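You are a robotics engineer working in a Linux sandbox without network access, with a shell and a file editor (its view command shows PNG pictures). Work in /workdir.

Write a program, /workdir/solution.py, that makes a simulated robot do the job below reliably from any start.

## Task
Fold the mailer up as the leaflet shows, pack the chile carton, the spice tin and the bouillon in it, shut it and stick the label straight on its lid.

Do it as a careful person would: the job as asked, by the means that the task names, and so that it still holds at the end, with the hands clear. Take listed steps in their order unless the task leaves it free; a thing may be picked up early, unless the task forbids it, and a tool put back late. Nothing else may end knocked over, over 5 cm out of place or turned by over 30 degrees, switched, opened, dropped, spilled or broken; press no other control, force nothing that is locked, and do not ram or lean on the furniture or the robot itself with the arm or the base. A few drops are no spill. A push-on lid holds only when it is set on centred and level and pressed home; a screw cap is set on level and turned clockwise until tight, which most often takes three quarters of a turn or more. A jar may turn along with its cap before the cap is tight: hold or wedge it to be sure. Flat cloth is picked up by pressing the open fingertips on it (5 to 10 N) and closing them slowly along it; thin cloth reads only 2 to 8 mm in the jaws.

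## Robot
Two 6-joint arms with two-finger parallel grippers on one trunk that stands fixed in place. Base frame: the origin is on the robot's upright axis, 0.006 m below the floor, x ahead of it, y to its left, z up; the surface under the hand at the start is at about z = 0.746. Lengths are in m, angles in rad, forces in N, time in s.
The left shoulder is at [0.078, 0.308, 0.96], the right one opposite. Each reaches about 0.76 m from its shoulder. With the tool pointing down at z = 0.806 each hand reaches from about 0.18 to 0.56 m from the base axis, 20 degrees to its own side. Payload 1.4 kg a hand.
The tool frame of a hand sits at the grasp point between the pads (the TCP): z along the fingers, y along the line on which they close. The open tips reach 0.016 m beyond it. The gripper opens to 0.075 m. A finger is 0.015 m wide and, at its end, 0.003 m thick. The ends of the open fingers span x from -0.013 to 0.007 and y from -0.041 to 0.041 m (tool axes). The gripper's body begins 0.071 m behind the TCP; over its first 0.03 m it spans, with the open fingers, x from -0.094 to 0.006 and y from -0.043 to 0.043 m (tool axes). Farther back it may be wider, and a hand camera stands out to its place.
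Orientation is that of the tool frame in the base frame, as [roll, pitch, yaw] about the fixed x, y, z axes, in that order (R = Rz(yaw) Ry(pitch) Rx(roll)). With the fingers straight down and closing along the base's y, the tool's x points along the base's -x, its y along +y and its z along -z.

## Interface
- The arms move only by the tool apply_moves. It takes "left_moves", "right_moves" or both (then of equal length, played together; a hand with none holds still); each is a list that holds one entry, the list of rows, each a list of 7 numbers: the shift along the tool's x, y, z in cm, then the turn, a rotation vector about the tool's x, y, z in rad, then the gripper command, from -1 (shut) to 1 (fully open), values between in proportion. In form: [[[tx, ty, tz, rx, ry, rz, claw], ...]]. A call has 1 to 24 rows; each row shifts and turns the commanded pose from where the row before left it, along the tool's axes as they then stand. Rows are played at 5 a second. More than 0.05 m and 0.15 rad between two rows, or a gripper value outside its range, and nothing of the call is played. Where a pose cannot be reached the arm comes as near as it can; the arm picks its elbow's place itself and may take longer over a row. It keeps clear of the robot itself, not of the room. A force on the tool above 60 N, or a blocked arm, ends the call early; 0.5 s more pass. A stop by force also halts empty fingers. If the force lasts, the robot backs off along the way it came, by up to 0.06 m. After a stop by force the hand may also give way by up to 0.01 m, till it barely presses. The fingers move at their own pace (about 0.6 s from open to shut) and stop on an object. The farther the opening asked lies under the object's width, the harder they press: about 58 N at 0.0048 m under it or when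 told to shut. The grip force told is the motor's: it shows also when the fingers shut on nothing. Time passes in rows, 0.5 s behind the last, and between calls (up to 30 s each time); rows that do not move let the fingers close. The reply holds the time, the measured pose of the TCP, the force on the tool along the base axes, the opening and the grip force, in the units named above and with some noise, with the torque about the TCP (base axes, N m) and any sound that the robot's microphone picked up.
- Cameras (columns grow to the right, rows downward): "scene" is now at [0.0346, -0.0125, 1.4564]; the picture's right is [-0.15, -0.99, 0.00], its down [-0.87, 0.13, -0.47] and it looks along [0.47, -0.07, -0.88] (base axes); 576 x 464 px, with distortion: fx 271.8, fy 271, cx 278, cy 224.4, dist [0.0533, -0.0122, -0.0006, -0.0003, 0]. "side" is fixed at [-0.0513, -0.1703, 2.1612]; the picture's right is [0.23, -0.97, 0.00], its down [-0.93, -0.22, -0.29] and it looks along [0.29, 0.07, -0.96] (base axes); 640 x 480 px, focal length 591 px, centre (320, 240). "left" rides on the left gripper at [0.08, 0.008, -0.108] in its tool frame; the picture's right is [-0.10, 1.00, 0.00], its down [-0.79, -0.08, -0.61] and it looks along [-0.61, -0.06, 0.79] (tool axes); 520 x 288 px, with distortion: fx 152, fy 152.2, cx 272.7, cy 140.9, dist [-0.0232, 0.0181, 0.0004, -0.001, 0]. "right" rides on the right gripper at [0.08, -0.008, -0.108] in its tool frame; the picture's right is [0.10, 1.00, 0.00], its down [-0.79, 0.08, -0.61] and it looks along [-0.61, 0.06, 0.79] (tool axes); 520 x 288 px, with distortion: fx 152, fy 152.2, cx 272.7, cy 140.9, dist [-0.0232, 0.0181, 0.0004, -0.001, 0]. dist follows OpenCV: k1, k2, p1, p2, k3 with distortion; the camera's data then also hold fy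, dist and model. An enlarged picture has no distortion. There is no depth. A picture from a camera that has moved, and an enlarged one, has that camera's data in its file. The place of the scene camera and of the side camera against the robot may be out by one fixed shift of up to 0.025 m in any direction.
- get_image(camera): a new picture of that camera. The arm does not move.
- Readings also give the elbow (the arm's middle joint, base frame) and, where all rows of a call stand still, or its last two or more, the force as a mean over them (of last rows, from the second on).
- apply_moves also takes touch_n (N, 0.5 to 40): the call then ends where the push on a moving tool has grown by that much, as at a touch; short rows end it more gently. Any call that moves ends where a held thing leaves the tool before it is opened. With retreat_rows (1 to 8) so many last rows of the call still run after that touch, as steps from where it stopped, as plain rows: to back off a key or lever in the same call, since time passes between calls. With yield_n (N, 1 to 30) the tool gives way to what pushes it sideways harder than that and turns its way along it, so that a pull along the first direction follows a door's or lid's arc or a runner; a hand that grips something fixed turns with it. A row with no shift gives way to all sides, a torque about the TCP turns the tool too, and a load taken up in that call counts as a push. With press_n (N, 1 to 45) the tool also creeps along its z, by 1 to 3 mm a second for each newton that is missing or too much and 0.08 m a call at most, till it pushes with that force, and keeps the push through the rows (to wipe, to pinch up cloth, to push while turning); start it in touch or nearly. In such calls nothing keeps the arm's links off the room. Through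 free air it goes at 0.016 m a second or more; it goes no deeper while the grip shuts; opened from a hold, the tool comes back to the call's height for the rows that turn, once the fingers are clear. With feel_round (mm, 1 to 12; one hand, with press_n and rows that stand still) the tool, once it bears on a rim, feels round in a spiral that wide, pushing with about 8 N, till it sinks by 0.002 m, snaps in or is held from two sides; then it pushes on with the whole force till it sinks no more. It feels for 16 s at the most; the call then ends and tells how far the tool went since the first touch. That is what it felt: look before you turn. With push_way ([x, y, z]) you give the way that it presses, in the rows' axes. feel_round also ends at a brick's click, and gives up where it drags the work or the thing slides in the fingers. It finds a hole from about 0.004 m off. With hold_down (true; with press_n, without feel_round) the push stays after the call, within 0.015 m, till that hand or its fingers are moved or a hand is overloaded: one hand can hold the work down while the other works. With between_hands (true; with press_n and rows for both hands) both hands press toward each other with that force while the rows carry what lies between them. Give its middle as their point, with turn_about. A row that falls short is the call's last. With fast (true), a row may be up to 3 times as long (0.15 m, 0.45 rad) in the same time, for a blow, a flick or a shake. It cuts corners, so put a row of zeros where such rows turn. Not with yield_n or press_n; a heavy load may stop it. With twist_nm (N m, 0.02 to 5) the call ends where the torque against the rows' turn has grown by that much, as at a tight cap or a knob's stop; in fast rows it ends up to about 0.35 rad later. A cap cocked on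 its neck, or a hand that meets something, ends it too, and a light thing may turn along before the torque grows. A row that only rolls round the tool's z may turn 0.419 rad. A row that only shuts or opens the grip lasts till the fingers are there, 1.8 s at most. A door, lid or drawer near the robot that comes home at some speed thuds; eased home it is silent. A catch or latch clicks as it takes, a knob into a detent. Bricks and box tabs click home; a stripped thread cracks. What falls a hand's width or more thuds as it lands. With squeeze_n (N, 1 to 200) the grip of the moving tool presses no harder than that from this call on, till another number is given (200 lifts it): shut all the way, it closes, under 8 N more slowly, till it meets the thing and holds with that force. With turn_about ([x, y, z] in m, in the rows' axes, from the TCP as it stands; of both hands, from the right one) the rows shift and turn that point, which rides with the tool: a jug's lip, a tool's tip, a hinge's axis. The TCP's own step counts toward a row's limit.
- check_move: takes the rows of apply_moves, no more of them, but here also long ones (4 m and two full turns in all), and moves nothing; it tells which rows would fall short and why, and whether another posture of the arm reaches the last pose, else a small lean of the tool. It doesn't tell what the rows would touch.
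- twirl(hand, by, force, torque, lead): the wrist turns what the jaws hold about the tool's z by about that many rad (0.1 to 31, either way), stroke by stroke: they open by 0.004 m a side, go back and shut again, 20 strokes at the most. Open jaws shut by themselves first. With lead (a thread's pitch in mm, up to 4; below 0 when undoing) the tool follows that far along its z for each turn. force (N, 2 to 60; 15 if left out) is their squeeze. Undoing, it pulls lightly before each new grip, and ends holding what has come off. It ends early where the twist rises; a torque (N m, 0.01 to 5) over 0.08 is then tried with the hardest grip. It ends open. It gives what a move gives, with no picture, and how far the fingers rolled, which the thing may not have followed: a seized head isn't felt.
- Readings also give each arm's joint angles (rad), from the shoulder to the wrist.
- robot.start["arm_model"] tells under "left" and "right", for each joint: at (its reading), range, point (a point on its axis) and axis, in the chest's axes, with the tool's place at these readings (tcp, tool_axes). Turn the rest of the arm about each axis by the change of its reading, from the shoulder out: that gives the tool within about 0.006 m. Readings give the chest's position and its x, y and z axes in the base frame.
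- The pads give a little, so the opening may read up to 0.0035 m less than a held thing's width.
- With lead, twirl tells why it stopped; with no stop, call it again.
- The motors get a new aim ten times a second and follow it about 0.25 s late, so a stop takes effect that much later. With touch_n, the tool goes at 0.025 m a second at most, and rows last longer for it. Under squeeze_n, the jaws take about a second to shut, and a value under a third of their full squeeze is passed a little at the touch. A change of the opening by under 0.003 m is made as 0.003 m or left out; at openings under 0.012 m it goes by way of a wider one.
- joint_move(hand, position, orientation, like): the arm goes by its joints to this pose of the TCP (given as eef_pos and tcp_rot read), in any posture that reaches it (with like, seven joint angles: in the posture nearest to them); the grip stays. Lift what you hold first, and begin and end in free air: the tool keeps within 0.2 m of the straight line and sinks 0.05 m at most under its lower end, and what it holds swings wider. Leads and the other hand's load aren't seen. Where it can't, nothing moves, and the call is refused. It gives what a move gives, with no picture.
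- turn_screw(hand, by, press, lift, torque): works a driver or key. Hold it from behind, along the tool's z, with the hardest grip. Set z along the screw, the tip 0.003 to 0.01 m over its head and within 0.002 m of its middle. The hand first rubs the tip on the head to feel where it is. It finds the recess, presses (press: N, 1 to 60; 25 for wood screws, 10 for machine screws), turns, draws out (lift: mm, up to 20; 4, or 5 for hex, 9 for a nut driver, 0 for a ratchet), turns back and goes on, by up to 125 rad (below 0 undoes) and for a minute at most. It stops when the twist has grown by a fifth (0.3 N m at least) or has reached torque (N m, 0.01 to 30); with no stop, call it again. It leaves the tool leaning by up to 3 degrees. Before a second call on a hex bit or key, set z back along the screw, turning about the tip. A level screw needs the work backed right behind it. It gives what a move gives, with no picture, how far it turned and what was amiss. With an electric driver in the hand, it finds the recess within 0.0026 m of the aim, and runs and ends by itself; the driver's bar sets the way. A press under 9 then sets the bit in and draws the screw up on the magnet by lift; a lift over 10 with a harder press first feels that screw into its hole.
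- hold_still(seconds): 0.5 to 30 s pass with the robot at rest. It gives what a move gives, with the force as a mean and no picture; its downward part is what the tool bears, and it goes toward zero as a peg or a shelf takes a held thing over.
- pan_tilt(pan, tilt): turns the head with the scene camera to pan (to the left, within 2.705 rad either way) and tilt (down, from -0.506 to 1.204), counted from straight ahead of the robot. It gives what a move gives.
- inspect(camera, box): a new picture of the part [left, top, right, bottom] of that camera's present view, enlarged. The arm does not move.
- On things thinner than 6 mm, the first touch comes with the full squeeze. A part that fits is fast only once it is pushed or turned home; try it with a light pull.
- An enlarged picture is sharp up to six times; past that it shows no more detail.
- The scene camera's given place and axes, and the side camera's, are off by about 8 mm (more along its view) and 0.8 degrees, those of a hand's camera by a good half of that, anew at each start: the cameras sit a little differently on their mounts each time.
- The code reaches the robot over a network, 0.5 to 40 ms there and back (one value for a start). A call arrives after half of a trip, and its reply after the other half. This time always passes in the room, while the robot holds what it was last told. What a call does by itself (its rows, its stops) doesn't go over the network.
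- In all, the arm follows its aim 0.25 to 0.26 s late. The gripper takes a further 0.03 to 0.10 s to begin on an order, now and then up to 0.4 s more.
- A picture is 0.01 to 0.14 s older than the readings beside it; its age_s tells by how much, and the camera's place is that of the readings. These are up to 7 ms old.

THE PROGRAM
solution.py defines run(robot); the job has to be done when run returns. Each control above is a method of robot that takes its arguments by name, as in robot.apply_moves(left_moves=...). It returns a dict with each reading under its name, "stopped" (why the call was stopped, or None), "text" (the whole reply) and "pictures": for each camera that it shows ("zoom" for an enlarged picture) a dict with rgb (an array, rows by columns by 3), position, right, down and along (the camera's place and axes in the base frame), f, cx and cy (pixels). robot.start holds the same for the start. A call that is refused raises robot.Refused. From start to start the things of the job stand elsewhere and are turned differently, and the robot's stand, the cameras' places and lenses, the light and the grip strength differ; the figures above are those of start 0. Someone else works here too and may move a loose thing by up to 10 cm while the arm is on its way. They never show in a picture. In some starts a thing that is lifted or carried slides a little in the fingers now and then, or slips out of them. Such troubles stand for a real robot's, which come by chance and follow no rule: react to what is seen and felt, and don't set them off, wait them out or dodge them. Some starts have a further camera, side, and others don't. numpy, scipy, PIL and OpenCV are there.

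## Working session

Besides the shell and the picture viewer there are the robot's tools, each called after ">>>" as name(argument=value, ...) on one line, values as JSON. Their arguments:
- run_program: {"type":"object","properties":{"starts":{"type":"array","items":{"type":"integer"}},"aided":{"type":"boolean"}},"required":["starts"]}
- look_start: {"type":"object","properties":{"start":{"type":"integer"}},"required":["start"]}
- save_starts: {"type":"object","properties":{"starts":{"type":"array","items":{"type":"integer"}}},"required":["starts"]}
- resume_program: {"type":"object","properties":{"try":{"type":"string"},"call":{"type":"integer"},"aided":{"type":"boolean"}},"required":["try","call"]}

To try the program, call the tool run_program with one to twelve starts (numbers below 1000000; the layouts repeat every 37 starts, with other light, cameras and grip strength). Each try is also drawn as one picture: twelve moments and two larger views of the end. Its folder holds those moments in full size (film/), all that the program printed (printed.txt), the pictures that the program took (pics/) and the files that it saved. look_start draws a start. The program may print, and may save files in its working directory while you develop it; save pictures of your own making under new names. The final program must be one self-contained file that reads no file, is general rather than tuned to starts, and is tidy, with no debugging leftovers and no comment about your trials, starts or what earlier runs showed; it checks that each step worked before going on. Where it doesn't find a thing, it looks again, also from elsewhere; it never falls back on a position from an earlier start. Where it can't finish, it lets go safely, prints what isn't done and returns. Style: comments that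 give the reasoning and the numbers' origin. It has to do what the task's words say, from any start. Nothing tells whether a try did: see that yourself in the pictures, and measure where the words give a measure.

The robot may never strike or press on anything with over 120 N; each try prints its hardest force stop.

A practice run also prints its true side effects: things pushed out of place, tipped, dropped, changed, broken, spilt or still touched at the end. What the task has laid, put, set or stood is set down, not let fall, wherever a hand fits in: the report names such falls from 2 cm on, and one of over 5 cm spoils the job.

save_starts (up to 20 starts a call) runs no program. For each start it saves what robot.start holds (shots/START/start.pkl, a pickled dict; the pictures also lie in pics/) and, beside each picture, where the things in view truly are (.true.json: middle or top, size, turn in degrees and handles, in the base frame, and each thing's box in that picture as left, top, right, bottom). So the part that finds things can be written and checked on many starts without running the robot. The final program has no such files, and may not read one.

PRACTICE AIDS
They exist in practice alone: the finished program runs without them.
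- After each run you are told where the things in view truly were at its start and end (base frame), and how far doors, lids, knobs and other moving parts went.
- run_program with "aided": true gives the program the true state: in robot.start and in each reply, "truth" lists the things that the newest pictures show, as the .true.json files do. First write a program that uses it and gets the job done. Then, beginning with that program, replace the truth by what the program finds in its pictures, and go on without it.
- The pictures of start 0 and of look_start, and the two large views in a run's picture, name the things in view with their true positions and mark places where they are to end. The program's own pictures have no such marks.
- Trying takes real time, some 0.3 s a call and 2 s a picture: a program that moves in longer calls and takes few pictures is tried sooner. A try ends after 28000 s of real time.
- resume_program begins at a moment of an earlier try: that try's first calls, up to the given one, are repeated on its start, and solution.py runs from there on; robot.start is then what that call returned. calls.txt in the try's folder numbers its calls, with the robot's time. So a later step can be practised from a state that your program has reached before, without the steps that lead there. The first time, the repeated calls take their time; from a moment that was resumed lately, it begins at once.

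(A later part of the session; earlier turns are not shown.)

```bash
cd /workdir && ls && wc -l src/*.py dev.py && ls exp runs
```

```text
dev.py
exp
last
mk
pics
runs
shots
solution.py
src
start0
tmp
  124 src/10_kin.py
  219 src/15_arm.py
   53 src/20_see.py
  123 src/25_blank.py
  108 dev.py
  627 total
exp:
cal0.py
e1.py
e10.py
e11.py
e2.py
e3.py
e4.py
e5.py
e6.py
e7.py
e8.py
e9.py

runs:
003_start0
004_start6
005_start6
006_start6
007_start6
008_start6
009_start6
010_start6
011_start6
012_start31
013_start31
014_start31
015_start31
016_start31
017_start31
018_start31
019_start31
020_start31
```

```bash
cd /workdir && cat src/10_kin.py src/15_arm.py
```

```text
import cv2
import numpy as np
from scipy.optimize import least_squares
from scipy.spatial.transform import Rotation

SIDES = ("left", "right")
EX, EY, EZ = np.eye(3)
MM = 0.001
DEG = np.pi / 180


class Trouble(Exception):
    """A step has failed and could not be put right."""


# ---------------------------------------------------------------- geometry

def unit(v):
    v = np.asarray(v, float)
    return v / np.linalg.norm(v)


def turn(axis, angle):
    """Rotation matrix about a unit axis."""
    x, y, z = axis
    k = np.array([[0, -z, y], [z, 0, -x], [-y, x, 0]])
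    return np.eye(3) + np.sin(angle) * k + (1 - np.cos(angle)) * (k @ k)


def frame(rot=None, pos=(0, 0, 0)):
    out = np.eye(4)
    if rot is not None:
        out[:3, :3] = rot
    out[:3, 3] = pos
    return out


def inverse(pose):
    return frame(pose[:3, :3].T, -pose[:3, :3].T @ pose[:3, 3])


def carry(pose, points):
    """Points given in the frame `pose`, expressed in its parent frame."""
    return np.asarray(points, float) @ pose[:3, :3].T + pose[:3, 3]


def rotvec(rot):
    return cv2.Rodrigues(np.ascontiguousarray(rot))[0].ravel()


def small_pose(v):
    """Pose from a shift (first three numbers) and a rotation vector."""
    return frame(cv2.Rodrigues(np.array(v[3:6], float))[0], v[:3])


def blend(a, b, t):
    spin = Rotation.from_matrix(a[:3, :3].T @ b[:3, :3]).as_rotvec()
    return frame(a[:3, :3] @ Rotation.from_rotvec(t * spin).as_matrix(), (1 - t) * a[:3, 3] + t * b[:3, 3])


def shifted(pose, shift):
    return frame(pose[:3, :3], pose[:3, 3] + shift)


def wrap(angle, period=2 * np.pi):
    return (angle + period / 2) % period - period / 2


# -------------------------------------------------------------- kinematics

class Chain:
    """One arm's six joints, built from robot.start["arm_model"]."""

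    USED = [0, 1, 3, 4, 5, 6]       # the model's third joint is a dummy
    # In this posture the upper arm is upright and the rest points straight ahead.
    HOME = np.array([0, 0, np.pi / 2, 0, np.pi / 2, 0])

    def __init__(self, model, chest):
        self.limits = np.array(model["range"])[self.USED]
        self.zero = np.array(model["at"])[self.USED]
        self.points = np.array(model["point"])[self.USED] + chest
        self.axes = np.array([unit(model["axis"][i]) for i in self.USED])
        tool = Rotation.from_matrix(np.array(model["tool_axes"]).T).as_matrix()
        self.tool = frame(tool, np.array(model["tcp"]) + chest)
        self.tool, self.points, self.axes = self.links(self.HOME)
        self.zero = self.HOME
        self.wrist = carry(inverse(self.tool), [self.points[4, 0], *self.points[5, 1:]])

    def links(self, q):
        """Tool pose, and a point and the axis of each joint."""
        rot, pos, points, axes = np.eye(3), np.zeros(3), [], []
        for point, axis, angle in zip(self.points, self.axes, q - self.zero):
            points.append(rot @ point + pos)
            axes.append(rot @ axis)
            rot = rot @ turn(axis, angle)
            pos = points[-1] - rot @ point
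        return frame(rot, pos) @ self.tool, np.array(points), np.array(axes)

    def pose(self, q):
        return self.links(q)[0]

    def solve(self, pose):
        """Elbow-up joint angles for a pose, and the least margin (rad) to a limit; below 0 is out of reach."""
        base, shoulder, elbow, pitch, yaw = self.points[:5]
        wrist = carry(pose, self.wrist)
        heading = np.arctan2(wrist[1] - base[1], wrist[0] - base[0])
        rot = turn(EZ, -heading) @ pose[:3, :3]
        dip, swing = np.arctan2(-rot[2, 2], rot[0, 2]), np.arcsin(np.clip(rot[1, 2], -1, 1))
        rest = turn(EZ, -swing) @ turn(EY, -dip) @ rot @ self.tool[:3, :3].T
        roll = np.arctan2(rest[2, 1], rest[1, 1])
        short = yaw[0] - pitch[0]
        out = np.hypot(*(wrist - base)[:2]) - (shoulder[0] - base[0]) - short * np.cos(dip)
        up = wrist[2] - shoulder[2] + short * np.sin(dip)
        upper, fore, span = elbow[2] - shoulder[2], np.linalg.norm(pitch - elbow), np.hypot(out, up)
        cosine = (span ** 2 - upper ** 2 - fore ** 2) / (2 * upper * fore)
        bend = np.arccos(np.clip(cosine, -1, 1))
        lean = np.arctan2(out, up) - np.arctan2(fore * np.sin(bend), upper + fore * np.cos(bend))
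        crook = bend + np.arctan2(pitch[2] - elbow[2], pitch[0] - elbow[0])
        q = np.array([heading * self.axes[0, 2], lean, crook, dip - lean - crook + np.pi / 2,
                      np.pi / 2 + swing * self.axes[4, 2], roll * self.axes[5, 0]])
        margin = min(np.min(q - self.limits[:, 0]), np.min(self.limits[:, 1] - q), 4 * (0.97 - cosine))
        return q, margin


# Every hand pose below is that of the middle of the fingers' end, in the tool's axes.
TIP = frame(pos=(1 * MM, 0, 16 * MM))

# A moving joint trails its command by about this much (rad), which is its friction over its stiffness.
FRICTION_LAG = np.array([4, 21, 12, 11, 13, 11]) * MM
STIFFNESS = np.array([80, 80, 80, 10, 10, 10])       # N m a rad, from the force readings when pressing on the table

# Expected size of each error of an arm: a shift and a turn of each of its six links (a joint's zero is the
# turn about its axis), joint zeros, play, sag per N m of gravity, and the shift and turn of the camera's mount.
ERROR_SIZES = np.concatenate([np.tile([0.0015] * 3 + [0.008] * 3, 6), [0.015, 0.015, 0.02, 0.04, 0.04, 0.04],
                              [0.003] * 6, [1e-6, 0.0015, 0.0015, 0.008, 0.008, 1e-6], [0.004] * 3 + [0.008] * 3])
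MOUNT_ERROR = slice(54, 60)


class Arm:
    """What is known of one arm: its errors, its last reading and the command it holds."""

    def __init__(self, side, start):
        self.side = side
        self.sign = 1 if side == "right" else -1        # its side along the mailer's x
        self.chain = Chain(start["arm_model"][side], np.array(start["chest position"]))
        self.set_errors(np.zeros(len(ERROR_SIZES)))
        self.lag = FRICTION_LAG.copy()
        self.way = np.zeros(6)      # which way each joint was last driven, -1 to 1
        self.trim = np.zeros(6)     # what the readings asked to be added to the command
        self.push = np.zeros(3)     # the force (N) that the fingertips are to exert
        self.claw = 1.0
        self.read(start)
        self.adopt()

    def read(self, reply):
        rot = Rotation.from_euler("xyz", reply[self.side + "_tcp_rot"]).as_matrix()
        self.told = frame(rot, reply[self.side + "_eef_pos"])
        self.q = self.chain.solve(self.told)[0]
        self.width = reply[self.side + "_grip_width"]
        self.force = np.array(reply.get(self.side + "_mean force", reply[self.side + "_force"]))

    def adopt(self):
        """Take the measured pose as the commanded one, as the robot does after a stop."""
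        self.command, self.aim, self.goal = self.told, self.q, self.pose
        self.way, self.trim, self.push = np.zeros(6), np.zeros(6), np.zeros(3)

    def set_errors(self, errors):
        self.errors = errors
        self.bends = [frame(pos=point) @ small_pose(v) @ frame(pos=-point)
                      for point, v in zip(self.chain.points, errors[:36].reshape(6, 6))]

    def weight_torques(self, q):
        """Gravity's torque at each joint, from rough link masses (kg); the calibration scales it."""
        tool, points, axes = self.chain.links(q)
        places = np.array([points[0], (points[1] + points[2]) / 2, (points[2] + points[3]) / 2, points[4],
                           carry(tool, self.chain.wrist), carry(tool, [-0.04, 0, -0.08])])
        masses = np.triu(np.tile([0, 1.4, 1.0, 0.45, 0.35, 0.7], (6, 1)))
        levers = masses @ places - masses.sum(1)[:, None] * points
        return 9.81 * (axes[:, 1] * levers[:, 0] - axes[:, 0] * levers[:, 1])

    def true_pose(self, q, way=0, torques=None):
        """Where the fingertips truly are at these joint readings."""
        zeros, play, sag = self.errors[36:54].reshape(3, 6)
        angles = q + zeros + play * way + sag * (self.weight_torques(q) if torques is None else torques)
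        pose = np.eye(4)
        for bend, point, axis, angle in zip(self.bends, self.chain.points, self.chain.axes, angles - self.chain.zero):
            rot = turn(axis, angle)
            pose = pose @ bend @ frame(rot, point - rot @ point)
        return pose @ self.chain.tool @ TIP

    @property
    def pose(self):
        return self.true_pose(self.q, self.way)

    def angles_for(self, pose, way=0):
        """The joint readings at which the fingertips are truly at this pose, and their margin to the limits."""
        nominal = pose @ inverse(TIP)
        for _ in range(3):
            q = self.chain.solve(nominal)[0]
            nominal = pose @ inverse(self.true_pose(q, way)) @ self.chain.pose(q)
        return self.chain.solve(nominal)

    def row_to(self, q):
        """The row that brings the joints to q: each is led by its friction lag the way it is going."""
        self.way = np.clip(self.way + (q - self.aim) / 0.002, -1, 1)
        self.aim = q
        tool, points, axes = self.chain.links(q)
        torques = np.cross(axes, (tool @ TIP)[:3, 3] - points) @ self.push
        lead = self.lag * self.way + self.trim + torques / STIFFNESS
        pose = self.chain.pose(np.clip(q + lead, *(self.chain.limits + (0.02, -0.02)).T))
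        step, self.command = inverse(self.command) @ pose, pose
        spin = Rotation.from_matrix(step[:3, :3]).as_rotvec()
        return [*map(float, 100 * step[:3, 3]), *map(float, spin), float(self.claw)]


def halves(row):
    """Two rows that together make this one."""
    shift, spin = np.array(row[:3]) / 2, np.array(row[3:6]) / 2
    later = Rotation.from_rotvec(-spin).apply(shift)
    return [[*map(float, part), *map(float, spin), row[6]] for part in (shift, later)]


def pointing(along, edge):
    """Tool axes with the fingers pointing along one direction and their straight edge (camera side) toward another."""
    z = unit(along)
    x = unit(edge - z * (z @ edge))
    return np.column_stack([x, np.cross(z, x), z])


def claw_for(opening):
    return float(np.clip(opening / 0.0375 - 1, -1, 1))


class Step:
    """A pose for the fingertips, the force (N) and the opening (m) they are to have there, and the fewest rows to it."""

    def __init__(self, pose, push=None, opening=None, rows=1):
        self.pose, self.push, self.opening, self.rows = pose, push, opening, rows


class Hands:
    """Moves both arms along paths of true fingertip poses."""

    def __init__(self, robot):
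        self.robot = robot
        self.arms = {side: Arm(side, robot.start) for side in SIDES}
        self.left, self.right = self.arms["left"], self.arms["right"]
        self.clicks = 0

    def play(self, rows, **options):
        reply = self.robot.apply_moves(**{arm.side + "_moves": [r] for arm, r in rows.items()}, **options)
        self.clicks += "click" in reply["text"]
        for arm in self.arms.values():
            arm.read(reply)
        if reply["stopped"]:
            for arm in rows:
                arm.adopt()
        short = [arm for arm in rows if arm.side + " hand out of reach" in reply["text"]]
        for arm in short:
            self.restate(arm)
        return reply["stopped"] or ("out of reach" if short else None)

    def restate(self, arm):
        """After a row that fell short the robot's commanded pose is unknown: give it outright."""
        angles = Rotation.from_matrix(arm.told[:3, :3]).as_euler("xyz")
        arm.adopt()
        try:
            arm.read(self.robot.joint_move(hand=arm.side, position=arm.told[:3, 3].tolist(), orientation=angles.tolist()))
        except self.robot.Refused:
            pass

    def press(self, forces, rows=3):
        """Build up or let off the force (N, base axes) that each arm exerts where it stands."""
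        return self.move({arm: Step(arm.goal, push=force, rows=rows) for arm, force in forces.items()})

    def move(self, paths, pace=0.025, by_joints=False, rest=2, **options):
        """Take each arm through its steps (equally many for each), at up to `pace` m a row; tell why it stopped."""
        paths = {arm: [s if isinstance(s, Step) else Step(s) for s in (path if isinstance(path, list) else [path])]
                 for arm, path in paths.items()}
        rows = {arm: [] for arm in paths}
        for steps in zip(*paths.values()):
            legs = [(arm, step, arm.angles_for(step.pose, arm.way)[0]) for arm, step in zip(paths, steps)]
            count = 1
            for arm, step, angles in legs:
                # A row may turn 0.15 rad; 0.1 leaves room for the friction leads changing sides.
                gap = inverse(arm.goal) @ step.pose
                spin = max(np.linalg.norm(rotvec(gap[:3, :3])), *np.abs(angles - arm.aim))
                count = max(count, step.rows, np.linalg.norm(gap[:3, 3]) / pace, spin / 0.1)
            count = int(np.ceil(count))
            for arm, step, angles in legs:
                aim, push, claw = arm.aim, arm.push, arm.claw
                if np.allclose(step.pose, arm.goal):
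                    angles = aim
                for t in np.arange(1, count + 1) / count:
                    if step.push is not None:
                        arm.push = push + t * (step.push - push)
                    if step.opening is not None:
                        arm.claw = claw + t * (claw_for(step.opening) - claw)
                    if by_joints or angles is aim:
                        rows[arm].append(arm.row_to(aim + t * (angles - aim)))
                    else:
                        rows[arm].append(arm.row_to(arm.angles_for(blend(arm.goal, step.pose, t), arm.way)[0]))
                arm.goal = step.pose
        for arm in rows:
            rows[arm] += [[0.0] * 6 + [float(arm.claw)]] * rest
        return self.play_all(rows, **options)

    def play_all(self, rows, **options):
        """Play any number of rows, halving those that are too long for one."""
        steps, todo = [], list(zip(*rows.values()))
        while todo:
            step = todo.pop(0)
            if all(np.linalg.norm(row[:3]) < 4.9 and np.linalg.norm(row[3:6]) < 0.148 for row in step):
                steps.append(step)
            else:
                todo[:0] = zip(*map(halves, step))
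        for first in range(0, len(steps), 24):
            stopped = self.play(dict(zip(rows, map(list, zip(*steps[first:first + 24])))), **options)
            if stopped:
                return stopped
        return None

    def settle(self, *arms, within=0.8 * MM, tries=3):
        """In free air: correct the command by the readings until the fingertips are where they should be."""
        for _ in range(tries):
            off = [arm for arm in arms if np.linalg.norm(arm.pose[:3, 3] - arm.goal[:3, 3]) > within]
            if not off:
                return
            for arm in off:
                error = arm.aim - arm.q
                moves = np.abs(error) > 0.0012
                onward = moves & (error * arm.way > 0)
                arm.trim = np.clip(np.where(onward, arm.trim + error, np.where(moves, 0, arm.trim)), -0.03, 0.03)
                arm.way = np.where(moves & ~onward, np.sign(error), arm.way)
            self.play_all({arm: [arm.row_to(arm.aim), arm.row_to(arm.aim)] for arm in off})

    def grip(self, openings, rows=4, **options):
        """Open the fingers of each arm to a width (m)."""
        for arm, opening in openings.items():
            arm.claw = claw_for(opening)
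        return self.play({arm: [[0.0] * 6 + [arm.claw]] * rows for arm in openings}, **options)
```

```bash
cd /workdir && cat src/20_see.py src/25_blank.py dev.py mk last
```

```text
# ------------------------------------------------------------------ pictures

class View:
    """A picture with its camera. `pose` may be replaced by a better one than the camera told."""

    def __init__(self, picture):
        self.rgb = picture["rgb"].astype(np.float32)
        axes = np.column_stack([picture[key] for key in ("right", "down", "along")])
        self.told = frame(Rotation.from_matrix(axes).as_matrix(), picture["position"])
        self.pose = self.told
        self.focal = np.array([picture["f"], picture.get("fy", picture["f"])])
        self.centre = np.array([picture["cx"], picture["cy"]]) - 0.5     # pixel centres lie at halves
        self.dist = np.array(picture.get("dist", np.zeros(5)), float)
        self.size = np.array(self.rgb.shape[1::-1])

    def balance(self):
        """Take out the colour cast: the brightest tenth of a picture of the table is the pale grey top."""
        colours = self.rgb[::3, ::3].reshape(-1, 3)
        light = colours.sum(1)
        white = np.median(colours[light >= np.percentile(light, 90)], axis=0)
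        self.rgb *= white[1] / white
        return self

    def project(self, points, pose=None):
        """Pixels of points; those behind or far beside the camera fall outside the picture."""
        local = carry(inverse(self.pose if pose is None else pose), points)
        depth = np.maximum(local[..., 2], 0.3 * np.hypot(local[..., 0], local[..., 1]) + 1e-9)
        x, y = local[..., 0] / depth, local[..., 1] / depth
        k1, k2, p1, p2, k3 = self.dist
        r2 = x * x + y * y
        gain = 1 + r2 * (k1 + r2 * (k2 + r2 * k3))
        bent = [x * gain + 2 * p1 * x * y + p2 * (r2 + 2 * x * x), y * gain + p1 * (r2 + 2 * y * y) + 2 * p2 * x * y]
        return np.stack(bent, -1) * self.focal + self.centre

    def rays(self, pixels):
        """Directions in the base frame, scaled to a depth of one."""
        flat = ((np.asarray(pixels, float) - self.centre) / self.focal).reshape(-1, 1, 2)
        flat = cv2.undistortPointsIter(flat, np.eye(3), self.dist, None, None, (cv2.TERM_CRITERIA_COUNT, 30, 0))[:, 0]
        return np.column_stack([flat, np.ones(len(flat))]) @ self.pose[:3, :3].T

    def at_height(self, pixels, z):
        rays = self.rays(pixels)
        return self.pose[:3, 3] + rays * ((z - self.pose[2, 3]) / rays[:, 2:])

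    def shows(self, pixels, border=1):
        return np.all((pixels >= border) & (pixels <= self.size - 1 - border), axis=-1)

    def sample(self, pixels, image=None):
        """Bilinear values at a rows x columns x 2 array of pixels."""
        pixels = np.clip(pixels, -9, 9999).astype(np.float32)
        return cv2.remap(self.rgb if image is None else image, pixels[..., 0], pixels[..., 1], cv2.INTER_LINEAR)


# ------------------------------------------------------------ the flat blank

# The mailer's frame: origin in the middle of its floor, x to the right, y toward the lid, z up. The card is 3 mm
# thick. This is the right half of its outline (mm), measured in enlarged pictures.
CARD = 3 * MM
OUTLINE = np.array([
    (10.5, -129.4), (100, -129.4), (100, -127.4), (138, -124.8), (162.5, -111.8), (162.5, -73), (159, -70.5),
    (166, -68), (166, -63.7), (234.7, -60.5), (234.7, 60.5), (166, 63.7), (166, 68), (159, 70.5), (162.5, 73),
    (162.5, 111.8), (138, 124.8), (100, 127.4), (92, 129.5), (92, 133.7), (104, 136), (115.7, 143.2), (131, 161.3),
    (146, 187), (146, 234.4), (92, 253), (92, 259), (87, 259), (87, 296), (85.4, 304), (80.7, 310.7), (74, 315.3),
    (66, 316.9), (0, 316.9)]) * MM


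def outline_points():
    """Points every 4 mm on the long edges of the blank's upper face, with their outward normals."""
    points, normals = [], []
    for a, b in zip(OUTLINE, OUTLINE[1:]):
        length = np.linalg.norm(b - a)
        if length < 11 * MM:
            continue
        dx, dy = (b - a) / length
        for x, y in a + np.outer(np.arange(4 * MM, length - 3 * MM, 4 * MM), (dx, dy)):
            if x > 0.23 and 0.018 < abs(y) < 0.052:     # the locking tabs stand out here
                continue
            points += [(x, y, CARD / 2), (-x, y, CARD / 2)]
            normals += [(dy, -dx, 0), (-dy, -dx, 0)]
    return np.array(points), np.array(normals)


EDGE_POINTS, EDGE_NORMALS = outline_points()


def card_edges(view, points, normals, reach):
    """Seek the step from teal card to pale table across each outline point, within `reach` pixels.

    Gives which were found, their pixels and the search directions."""
    pixels = view.project(points)
    along = view.project(points + np.cross(normals, EZ) * MM) - pixels
    across = along[:, ::-1] * (-1, 1) / (np.linalg.norm(along, axis=1, keepdims=True) + 1e-12)
    across *= np.sign(np.sum((view.project(points + normals * MM) - pixels) * across, axis=1, keepdims=True))
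    steps = np.arange(-reach - 3, reach + 3.1, 0.5)
    line = pixels[:, None] + steps[None, :, None] * across[:, None]
    red, green, _ = np.moveaxis(view.sample(line), -1, 0)
    teal = (green - red) / (green + red + 8)
    first = np.argmax(teal[:, :-12] - teal[:, 12:] + teal[:, 4:-8] - teal[:, 8:-4], axis=1)
    rows, last = np.arange(len(first)), first + 12
    # Green less red is linear in the light, so its half-way point is the edge however blurred the picture is.
    window = (green - red)[rows[:, None], first[:, None] + np.arange(13)]
    inside, outside = window[:, :2].mean(1, keepdims=True), window[:, -2:].mean(1, keepdims=True)
    share = np.clip((window - outside) / (inside - outside + 1e-6), 0, 1)
    offset = steps[first] + (share.sum(1) - 0.5) / 2
    found = (view.shows(line[rows, first]) & view.shows(line[rows, last]) & (teal[rows, first] > 0.15)
             & (np.abs(teal[rows, last]) < 0.08) & (red[rows, last] > 1.5 * red[rows, first]))
    return found, pixels + offset[:, None] * across, across


def locate_camera(view, mailer, reaches=(24, 14, 8, 4, 3)):
    """Move view.pose until the flat blank's outline lies on its picture.

    Gives the covariance of that pose (as for small_pose), or None if too little of the outline fits."""
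    points, normals = carry(mailer, EDGE_POINTS), EDGE_NORMALS @ mailer[:3, :3].T
    guess, change = view.pose, np.zeros(6)
    pull = np.array([8] * 3 + [3] * 3)       # a weak pull toward the guess, for views of a single edge
    for reach in reaches:
        found, pixels, across = card_edges(view, points, normals, reach)
        if found.sum() < 60:
            return None

        def misses(v):
            gaps = view.project(points[found], guess @ small_pose(v)) - pixels[found]
            return np.concatenate([np.sum(gaps * across[found], axis=1), pull * v])

        fit = least_squares(misses, change, loss="cauchy", f_scale=reach / 6, x_scale=0.01, max_nfev=25)
        change = fit.x
        view.pose = guess @ small_pose(change)
    if np.percentile(np.abs(fit.fun), 80) > 0.9:
        return None
    return np.linalg.inv(fit.jac.T @ fit.jac) * 0.6 ** 2      # neighbouring points err alike: count 0.6 px each


def finger_apex(views, near):
    """The pixel of the shut fingers' end: they are what stays dark in all of a hand's pictures."""
    left, top = int(near[0]) - 20, int(near[1]) - 14
    light = np.percentile([view.rgb[top:top + 34, left:left + 41, 1] for view in views], 80, axis=0)
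    light = cv2.resize(light, None, fx=8, fy=8, interpolation=cv2.INTER_LINEAR)
    limit = (np.percentile(light[-40:], 10) + np.percentile(light[:40], 20)) / 2
    _, labels, stats, _ = cv2.connectedComponentsWithStats((light < limit).astype(np.uint8))
    rows, columns = np.nonzero(labels == 1 + np.argmax(stats[1:, cv2.CC_STAT_AREA]))
    return np.array([left + (columns[rows < rows.min() + 16].mean() + 0.5) / 8, top + rows.min() / 8]) - 0.5


def fit_errors(shots, mailer, tips):
    """Find both arms' errors and the blank's pose from hand pictures of it.

    A shot is (arm, joint readings, ways, camera mount, the camera's pose against the blank, its covariance);
    tips gives for each arm a list of (point on the fingers, its ray in the camera)."""
    arms = list(tips)
    slack = np.diag([0.0004] * 3 + [0.0025] * 3) ** 2       # what the error model leaves out
    weights = [np.linalg.cholesky(np.linalg.inv(shot[5] + slack)).T for shot in shots]
    torques = [shot[0].weight_torques(shot[1]) for shot in shots]
    mounts = {shot[0]: shot[3] for shot in shots}

    def placed(x):
        return mailer @ small_pose([*(0.02 * x[-4:-1]), 0, 0, 0.05 * x[-1]])

    def misses(x):
        out = [x]
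        for arm, errors in zip(arms, x[:-4].reshape(len(arms), -1) * ERROR_SIZES):
            arm.set_errors(errors)
            for point, ray in tips[arm]:
                seen = carry(inverse(mounts[arm] @ small_pose(errors[MOUNT_ERROR])), point)
                out.append((seen - ray * seen[2])[:2] / 0.0003)
        blank = placed(x)
        for (arm, q, way, mount, camera, _), weight, torque in zip(shots, weights, torques):
            gap = inverse(blank @ camera) @ arm.true_pose(q, way, torque) @ mount @ small_pose(arm.errors[MOUNT_ERROR])
            out.append(weight @ np.concatenate([gap[:3, 3], rotvec(gap[:3, :3])]))
        return np.concatenate(out)

    fit = least_squares(misses, np.zeros(len(arms) * len(ERROR_SIZES) + 4), method="lm", ftol=1e-4)
    left_over = misses(fit.x)[-6 * len(shots):].reshape(-1, 6)
    return placed(fit.x), np.linalg.norm(left_over, axis=1)


# ---------------------------------------------------------------- dev helpers
import pickle, os, time, sys
from PIL import Image
np.set_printoptions(precision=4, suppress=True, linewidth=170)
class Rec:
    def __init__(s, robot, n=0):
        s.r = robot; s.start = robot.start; s.Refused = robot.Refused; s.n = n; s.log = []; s.last = robot.start
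    def __getattr__(s, name):
        def f(**k):
            try: r = getattr(s.r, name)(**k)
            except s.Refused as e: print('  !! refused',s.n,name,e); raise
            if name=='check_move': return r
            s.n += 1; s.last = r
            e=extra(r)
            if e and name not in ('get_image','inspect'): print('  !!',s.n,name,*e)
            return r
        return f
SHORT={'front wall':'F','back wall':'B','lid':'lid','tuck flap':'tuck'}
for _s in SIDES:
    for _a,_b in (('front ear','fe'),('back ear','be'),('outer wall','o'),('wall top','t'),('inner wall','i'),('lid wing','w')): SHORT[_s+' '+_a]=_s[0].upper()+_b
def read_pose(r,s): return frame(Rotation.from_euler('xyz',r[s+'_tcp_rot']).as_matrix(), r[s+'_eef_pos'])
def tru(r):
    if 'truth' not in r: return ''
    t={x['name']:x for x in r['truth']}; m=t.get('mailer')
    return (f"M{[round(c*1000) for c in m['centre']]}/{m['yaw']:.0f}/{m['tilt']} " if m else '')+' '.join(f"{b}{t['mailer '+a]['now']:.{int(abs(t['mailer '+a]['now'])<10)}f}" for a,b in SHORT.items() if 'mailer '+a in t and abs(t['mailer '+a]['now'])>.7)
def extra(r): return [l for l in r['text'].split('\n') if not l.startswith(('time:','left_','right_','chest ','head pan','stops so far')) and 'joints allow' not in l]
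def TM(r):
    t={x['name']:x for x in r['truth']}; c=np.array(t['mailer']['centre']); a=[t['mailer']['yaw']*DEG]
    for n,o in (('right outer wall',0),('left outer wall',np.pi),('back wall',-np.pi/2),('front wall',np.pi/2)):
        if 'mailer '+n in t: d=t['mailer '+n]['pivot']-c; a.append(a[0]+wrap(np.arctan2(d[1],d[0])+o-a[0]))
    return frame(turn(EZ,np.mean(a)),c)
LOG=[]
_play=Hands.play
def _logged(self,rows,**o):
    st=_play(self,rows,**o); r=self.robot.last
    for a in rows: LOG.append(dict(n=self.robot.n,side=a.side,q=a.q,aim=a.aim,cmd=a.chain.solve(a.command)[0],way=a.way,F=a.force,T=r[a.side+'_torque'],g=a.weight_torques(a.q),links=a.chain.links(a.q),push=a.push))
    return st
Hands.play=_logged
def devcal(robot,h,M,n=18):
    rng=np.random.default_rng(1); c=M[:3,3]; shots=[]; tips={}
    home={a:frame(pointing(-EZ,-EX),[0.27,-a.sign*.34,0.98]) for a in h.arms.values()}
    for a in home: a.claw=-1
    h.move(home,by_joints=True,pace=.035)
    for a in home:
        sg=-a.sign; poses=[]; views=[]; lags=[]
        while len(poses)<n:
            z=np.array([rng.uniform(-.5,.8),-sg*rng.uniform(-.4,1.0),-1]); b=np.pi-sg*rng.uniform(-1.2,2.4)
            T=frame(pointing(z,np.array([np.cos(b),np.sin(b),0])),c+[rng.uniform(-.08,.12),sg*rng.uniform(-.03,.2),rng.uniform(.045,.12)])
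            q,mg=a.angles_for(T)
            if mg<.15 or carry(T,[.1,0,-.136])[0]<.22 or carry(T,[0,0,-.2])[0]<.24: continue
            poses.append((T,q))
        while poses:
            T,q=poses.pop(int(np.argmin([np.abs(q-a.aim).max() for T,q in poses])))
            h.move({a:T},by_joints=True,pace=.035,rest=2)
            v=View(robot.get_image(camera=a.side)['pictures'][a.side]).balance(); views.append(v)
            mount=inverse(a.told@TIP)@v.told
            if shots and shots[-1][0] is a: v.pose=v.told@corr
            C=locate_camera(v,M); lags.append((a.way,a.chain.solve(a.command)[0]-a.q))
            if C is None: print('fail'); continue
            corr=inverse(v.told)@v.pose
            shots.append((a,a.q,a.way,mount,inverse(M)@v.pose,C))
        p=np.array([.0055,0,-.0005]); v.pose=mount; near=v.project(p); ap=finger_apex(views,near); print(near,ap)
        v.pose=np.eye(4); tips[a]=[(p,v.rays([ap])[0])]
        h.move({a:home[a]},by_joints=True,pace=.035)
    M2,lo=fit_errors(shots,M,tips); print(np.round(lo,1),(inverse(M)@M2)[:3,3])
    for a in home: a.goal=a.true_pose(a.aim,a.way)
    return M2
class X:
    """experiment helper: all in mailer frame, mm"""
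    def __init__(s, robot):
        s.r=Rec(robot); s.h=Hands(s.r); s.L=s.h.left; s.R=s.h.right; s.k=0
        s.cams={c:View(p) for c,p in robot.start['pictures'].items()}
        for v in s.cams.values(): v.rgb=None
        s.T0=TM(robot.start); s.M=s.M0=devcal(s.r,s.h,s.T0)
    def P(s,p,along,edge,tool=(0,0,0)):
        return s.M@frame(pointing(along,edge),np.array(p)*MM)@frame(pos=-np.array(tool)*MM)
    def go(s,paths,tag='',settle=False,tool=(0,0,0),**k):
        for a,p in paths.items():
            for T in (p if isinstance(p,list) else [p]):
                q,m=a.angles_for(getattr(T,'pose',T))
                if m<0.03: print('  LIMIT',tag,a.side,q,m)
        st=s.h.move(paths,**k)
        if settle: s.h.settle(*paths)
        if tag or st: s.show(tag,paths,tool)
    def show(s,tag,arms,tool=(0,0,0)):
        f=lambda T:np.round(carry(inverse(s.M)@T,np.array(tool)*MM)*1000,1)
        print(s.r.n,tag,*[f"{a.side[0]}{np.round(f(a.goal)).astype(int)} e{f(a.pose)-f(a.goal)} F{np.round(a.force@s.M[:3,:3]).astype(int)}" for a in arms],tru(s.r.last))
    def snap(s,cam='side',at=(0,20,30),w=260):
        if cam in SIDES and w!=260: p=s.r.inspect(camera=cam,box=[int(at[0]-w),int(at[1]-w*.55),int(at[0]+w),int(at[1]+w*.55)])['pictures']['zoom']
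        elif cam in SIDES: p=s.r.get_image(camera=cam)['pictures'][cam]
        else:
            v=s.cams[cam]; P=carry(s.M,np.array(at)*MM); c=v.project(P); h=w*MM*v.focal[0]/np.linalg.norm(P-v.pose[:3,3])
            p=s.r.inspect(camera=cam,box=[int(b) for b in np.clip((c[0]-h,c[1]-h*.75,c[0]+h,c[1]+h*.75),0,[*v.size,*v.size])])['pictures']['zoom']
        im=p['rgb'].copy(); cv2.putText(im,str(s.r.n),(5,25),0,.8,(255,255,0),2); s.k+=1; Image.fromarray(im).save(f's{s.k:02d}.png')
    def ang(s,n):
        t={a['name']:a for a in s.r.last['truth']}
        return t['mailer '+n]['now'] if 'mailer '+n in t else np.nan
    def sync(s): s.M=s.M0@inverse(s.T0)@TM(s.r.last)
    def save(s,name):
        r=s.r; s.n=r.n; s.r=s.h.robot=None; pickle.dump({**s.__dict__,'h':None,'L':s.L.__dict__|{'chain':s.L.chain.__dict__},'R':s.R.__dict__|{'chain':s.R.chain.__dict__},'cams':{c:v.__dict__ for c,v in s.cams.items()}},open(name+'.pkl','wb')); s.r=s.h.robot=r; print('CHECKPOINT',name,r.n)
    @staticmethod
    def load(robot,path):
        def mk(c,d): o=c.__new__(c); o.__dict__.update(d); return o
        s=mk(X,pickle.load(open('/workdir/runs/'+path+'.pkl','rb'))); s.L,s.R=mk(Arm,s.L),mk(Arm,s.R); s.k=0
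        for a in (s.L,s.R): a.chain=mk(Chain,a.chain); a.__dict__.setdefault('push',np.zeros(3))
        s.cams={c:mk(View,d) for c,d in s.cams.items()}; s.r=Rec(robot,s.n)
        s.h=mk(Hands,dict(robot=s.r,arms={'left':s.L,'right':s.R},left=s.L,right=s.R,clicks=0)); return s
def done(): pickle.dump(LOG,open('log.pkl','wb')); print(' '*3000)
#!/bin/bash
cat src/[0-9]*.py dev.py "$@" > solution.py && python3 -c "import ast;ast.parse(open('solution.py').read())"; rm -f tmp/a.png tmp/b.png
#!/bin/bash
# print the newest run's output and montage its snaps into tmp/a.png
d=$(ls -d runs/* | tail -1); echo $d; grep -v '^ *$' $d/printed.txt | sed 's/  */ /g' | cut -c1-${W:-230}; rm -f tmp/a.png
ls $d/s[0-9]*.png >/dev/null 2>&1 && python3 tmp/mont.py tmp/a.png ${1:-3} $d/s[0-9]*.png; date
```

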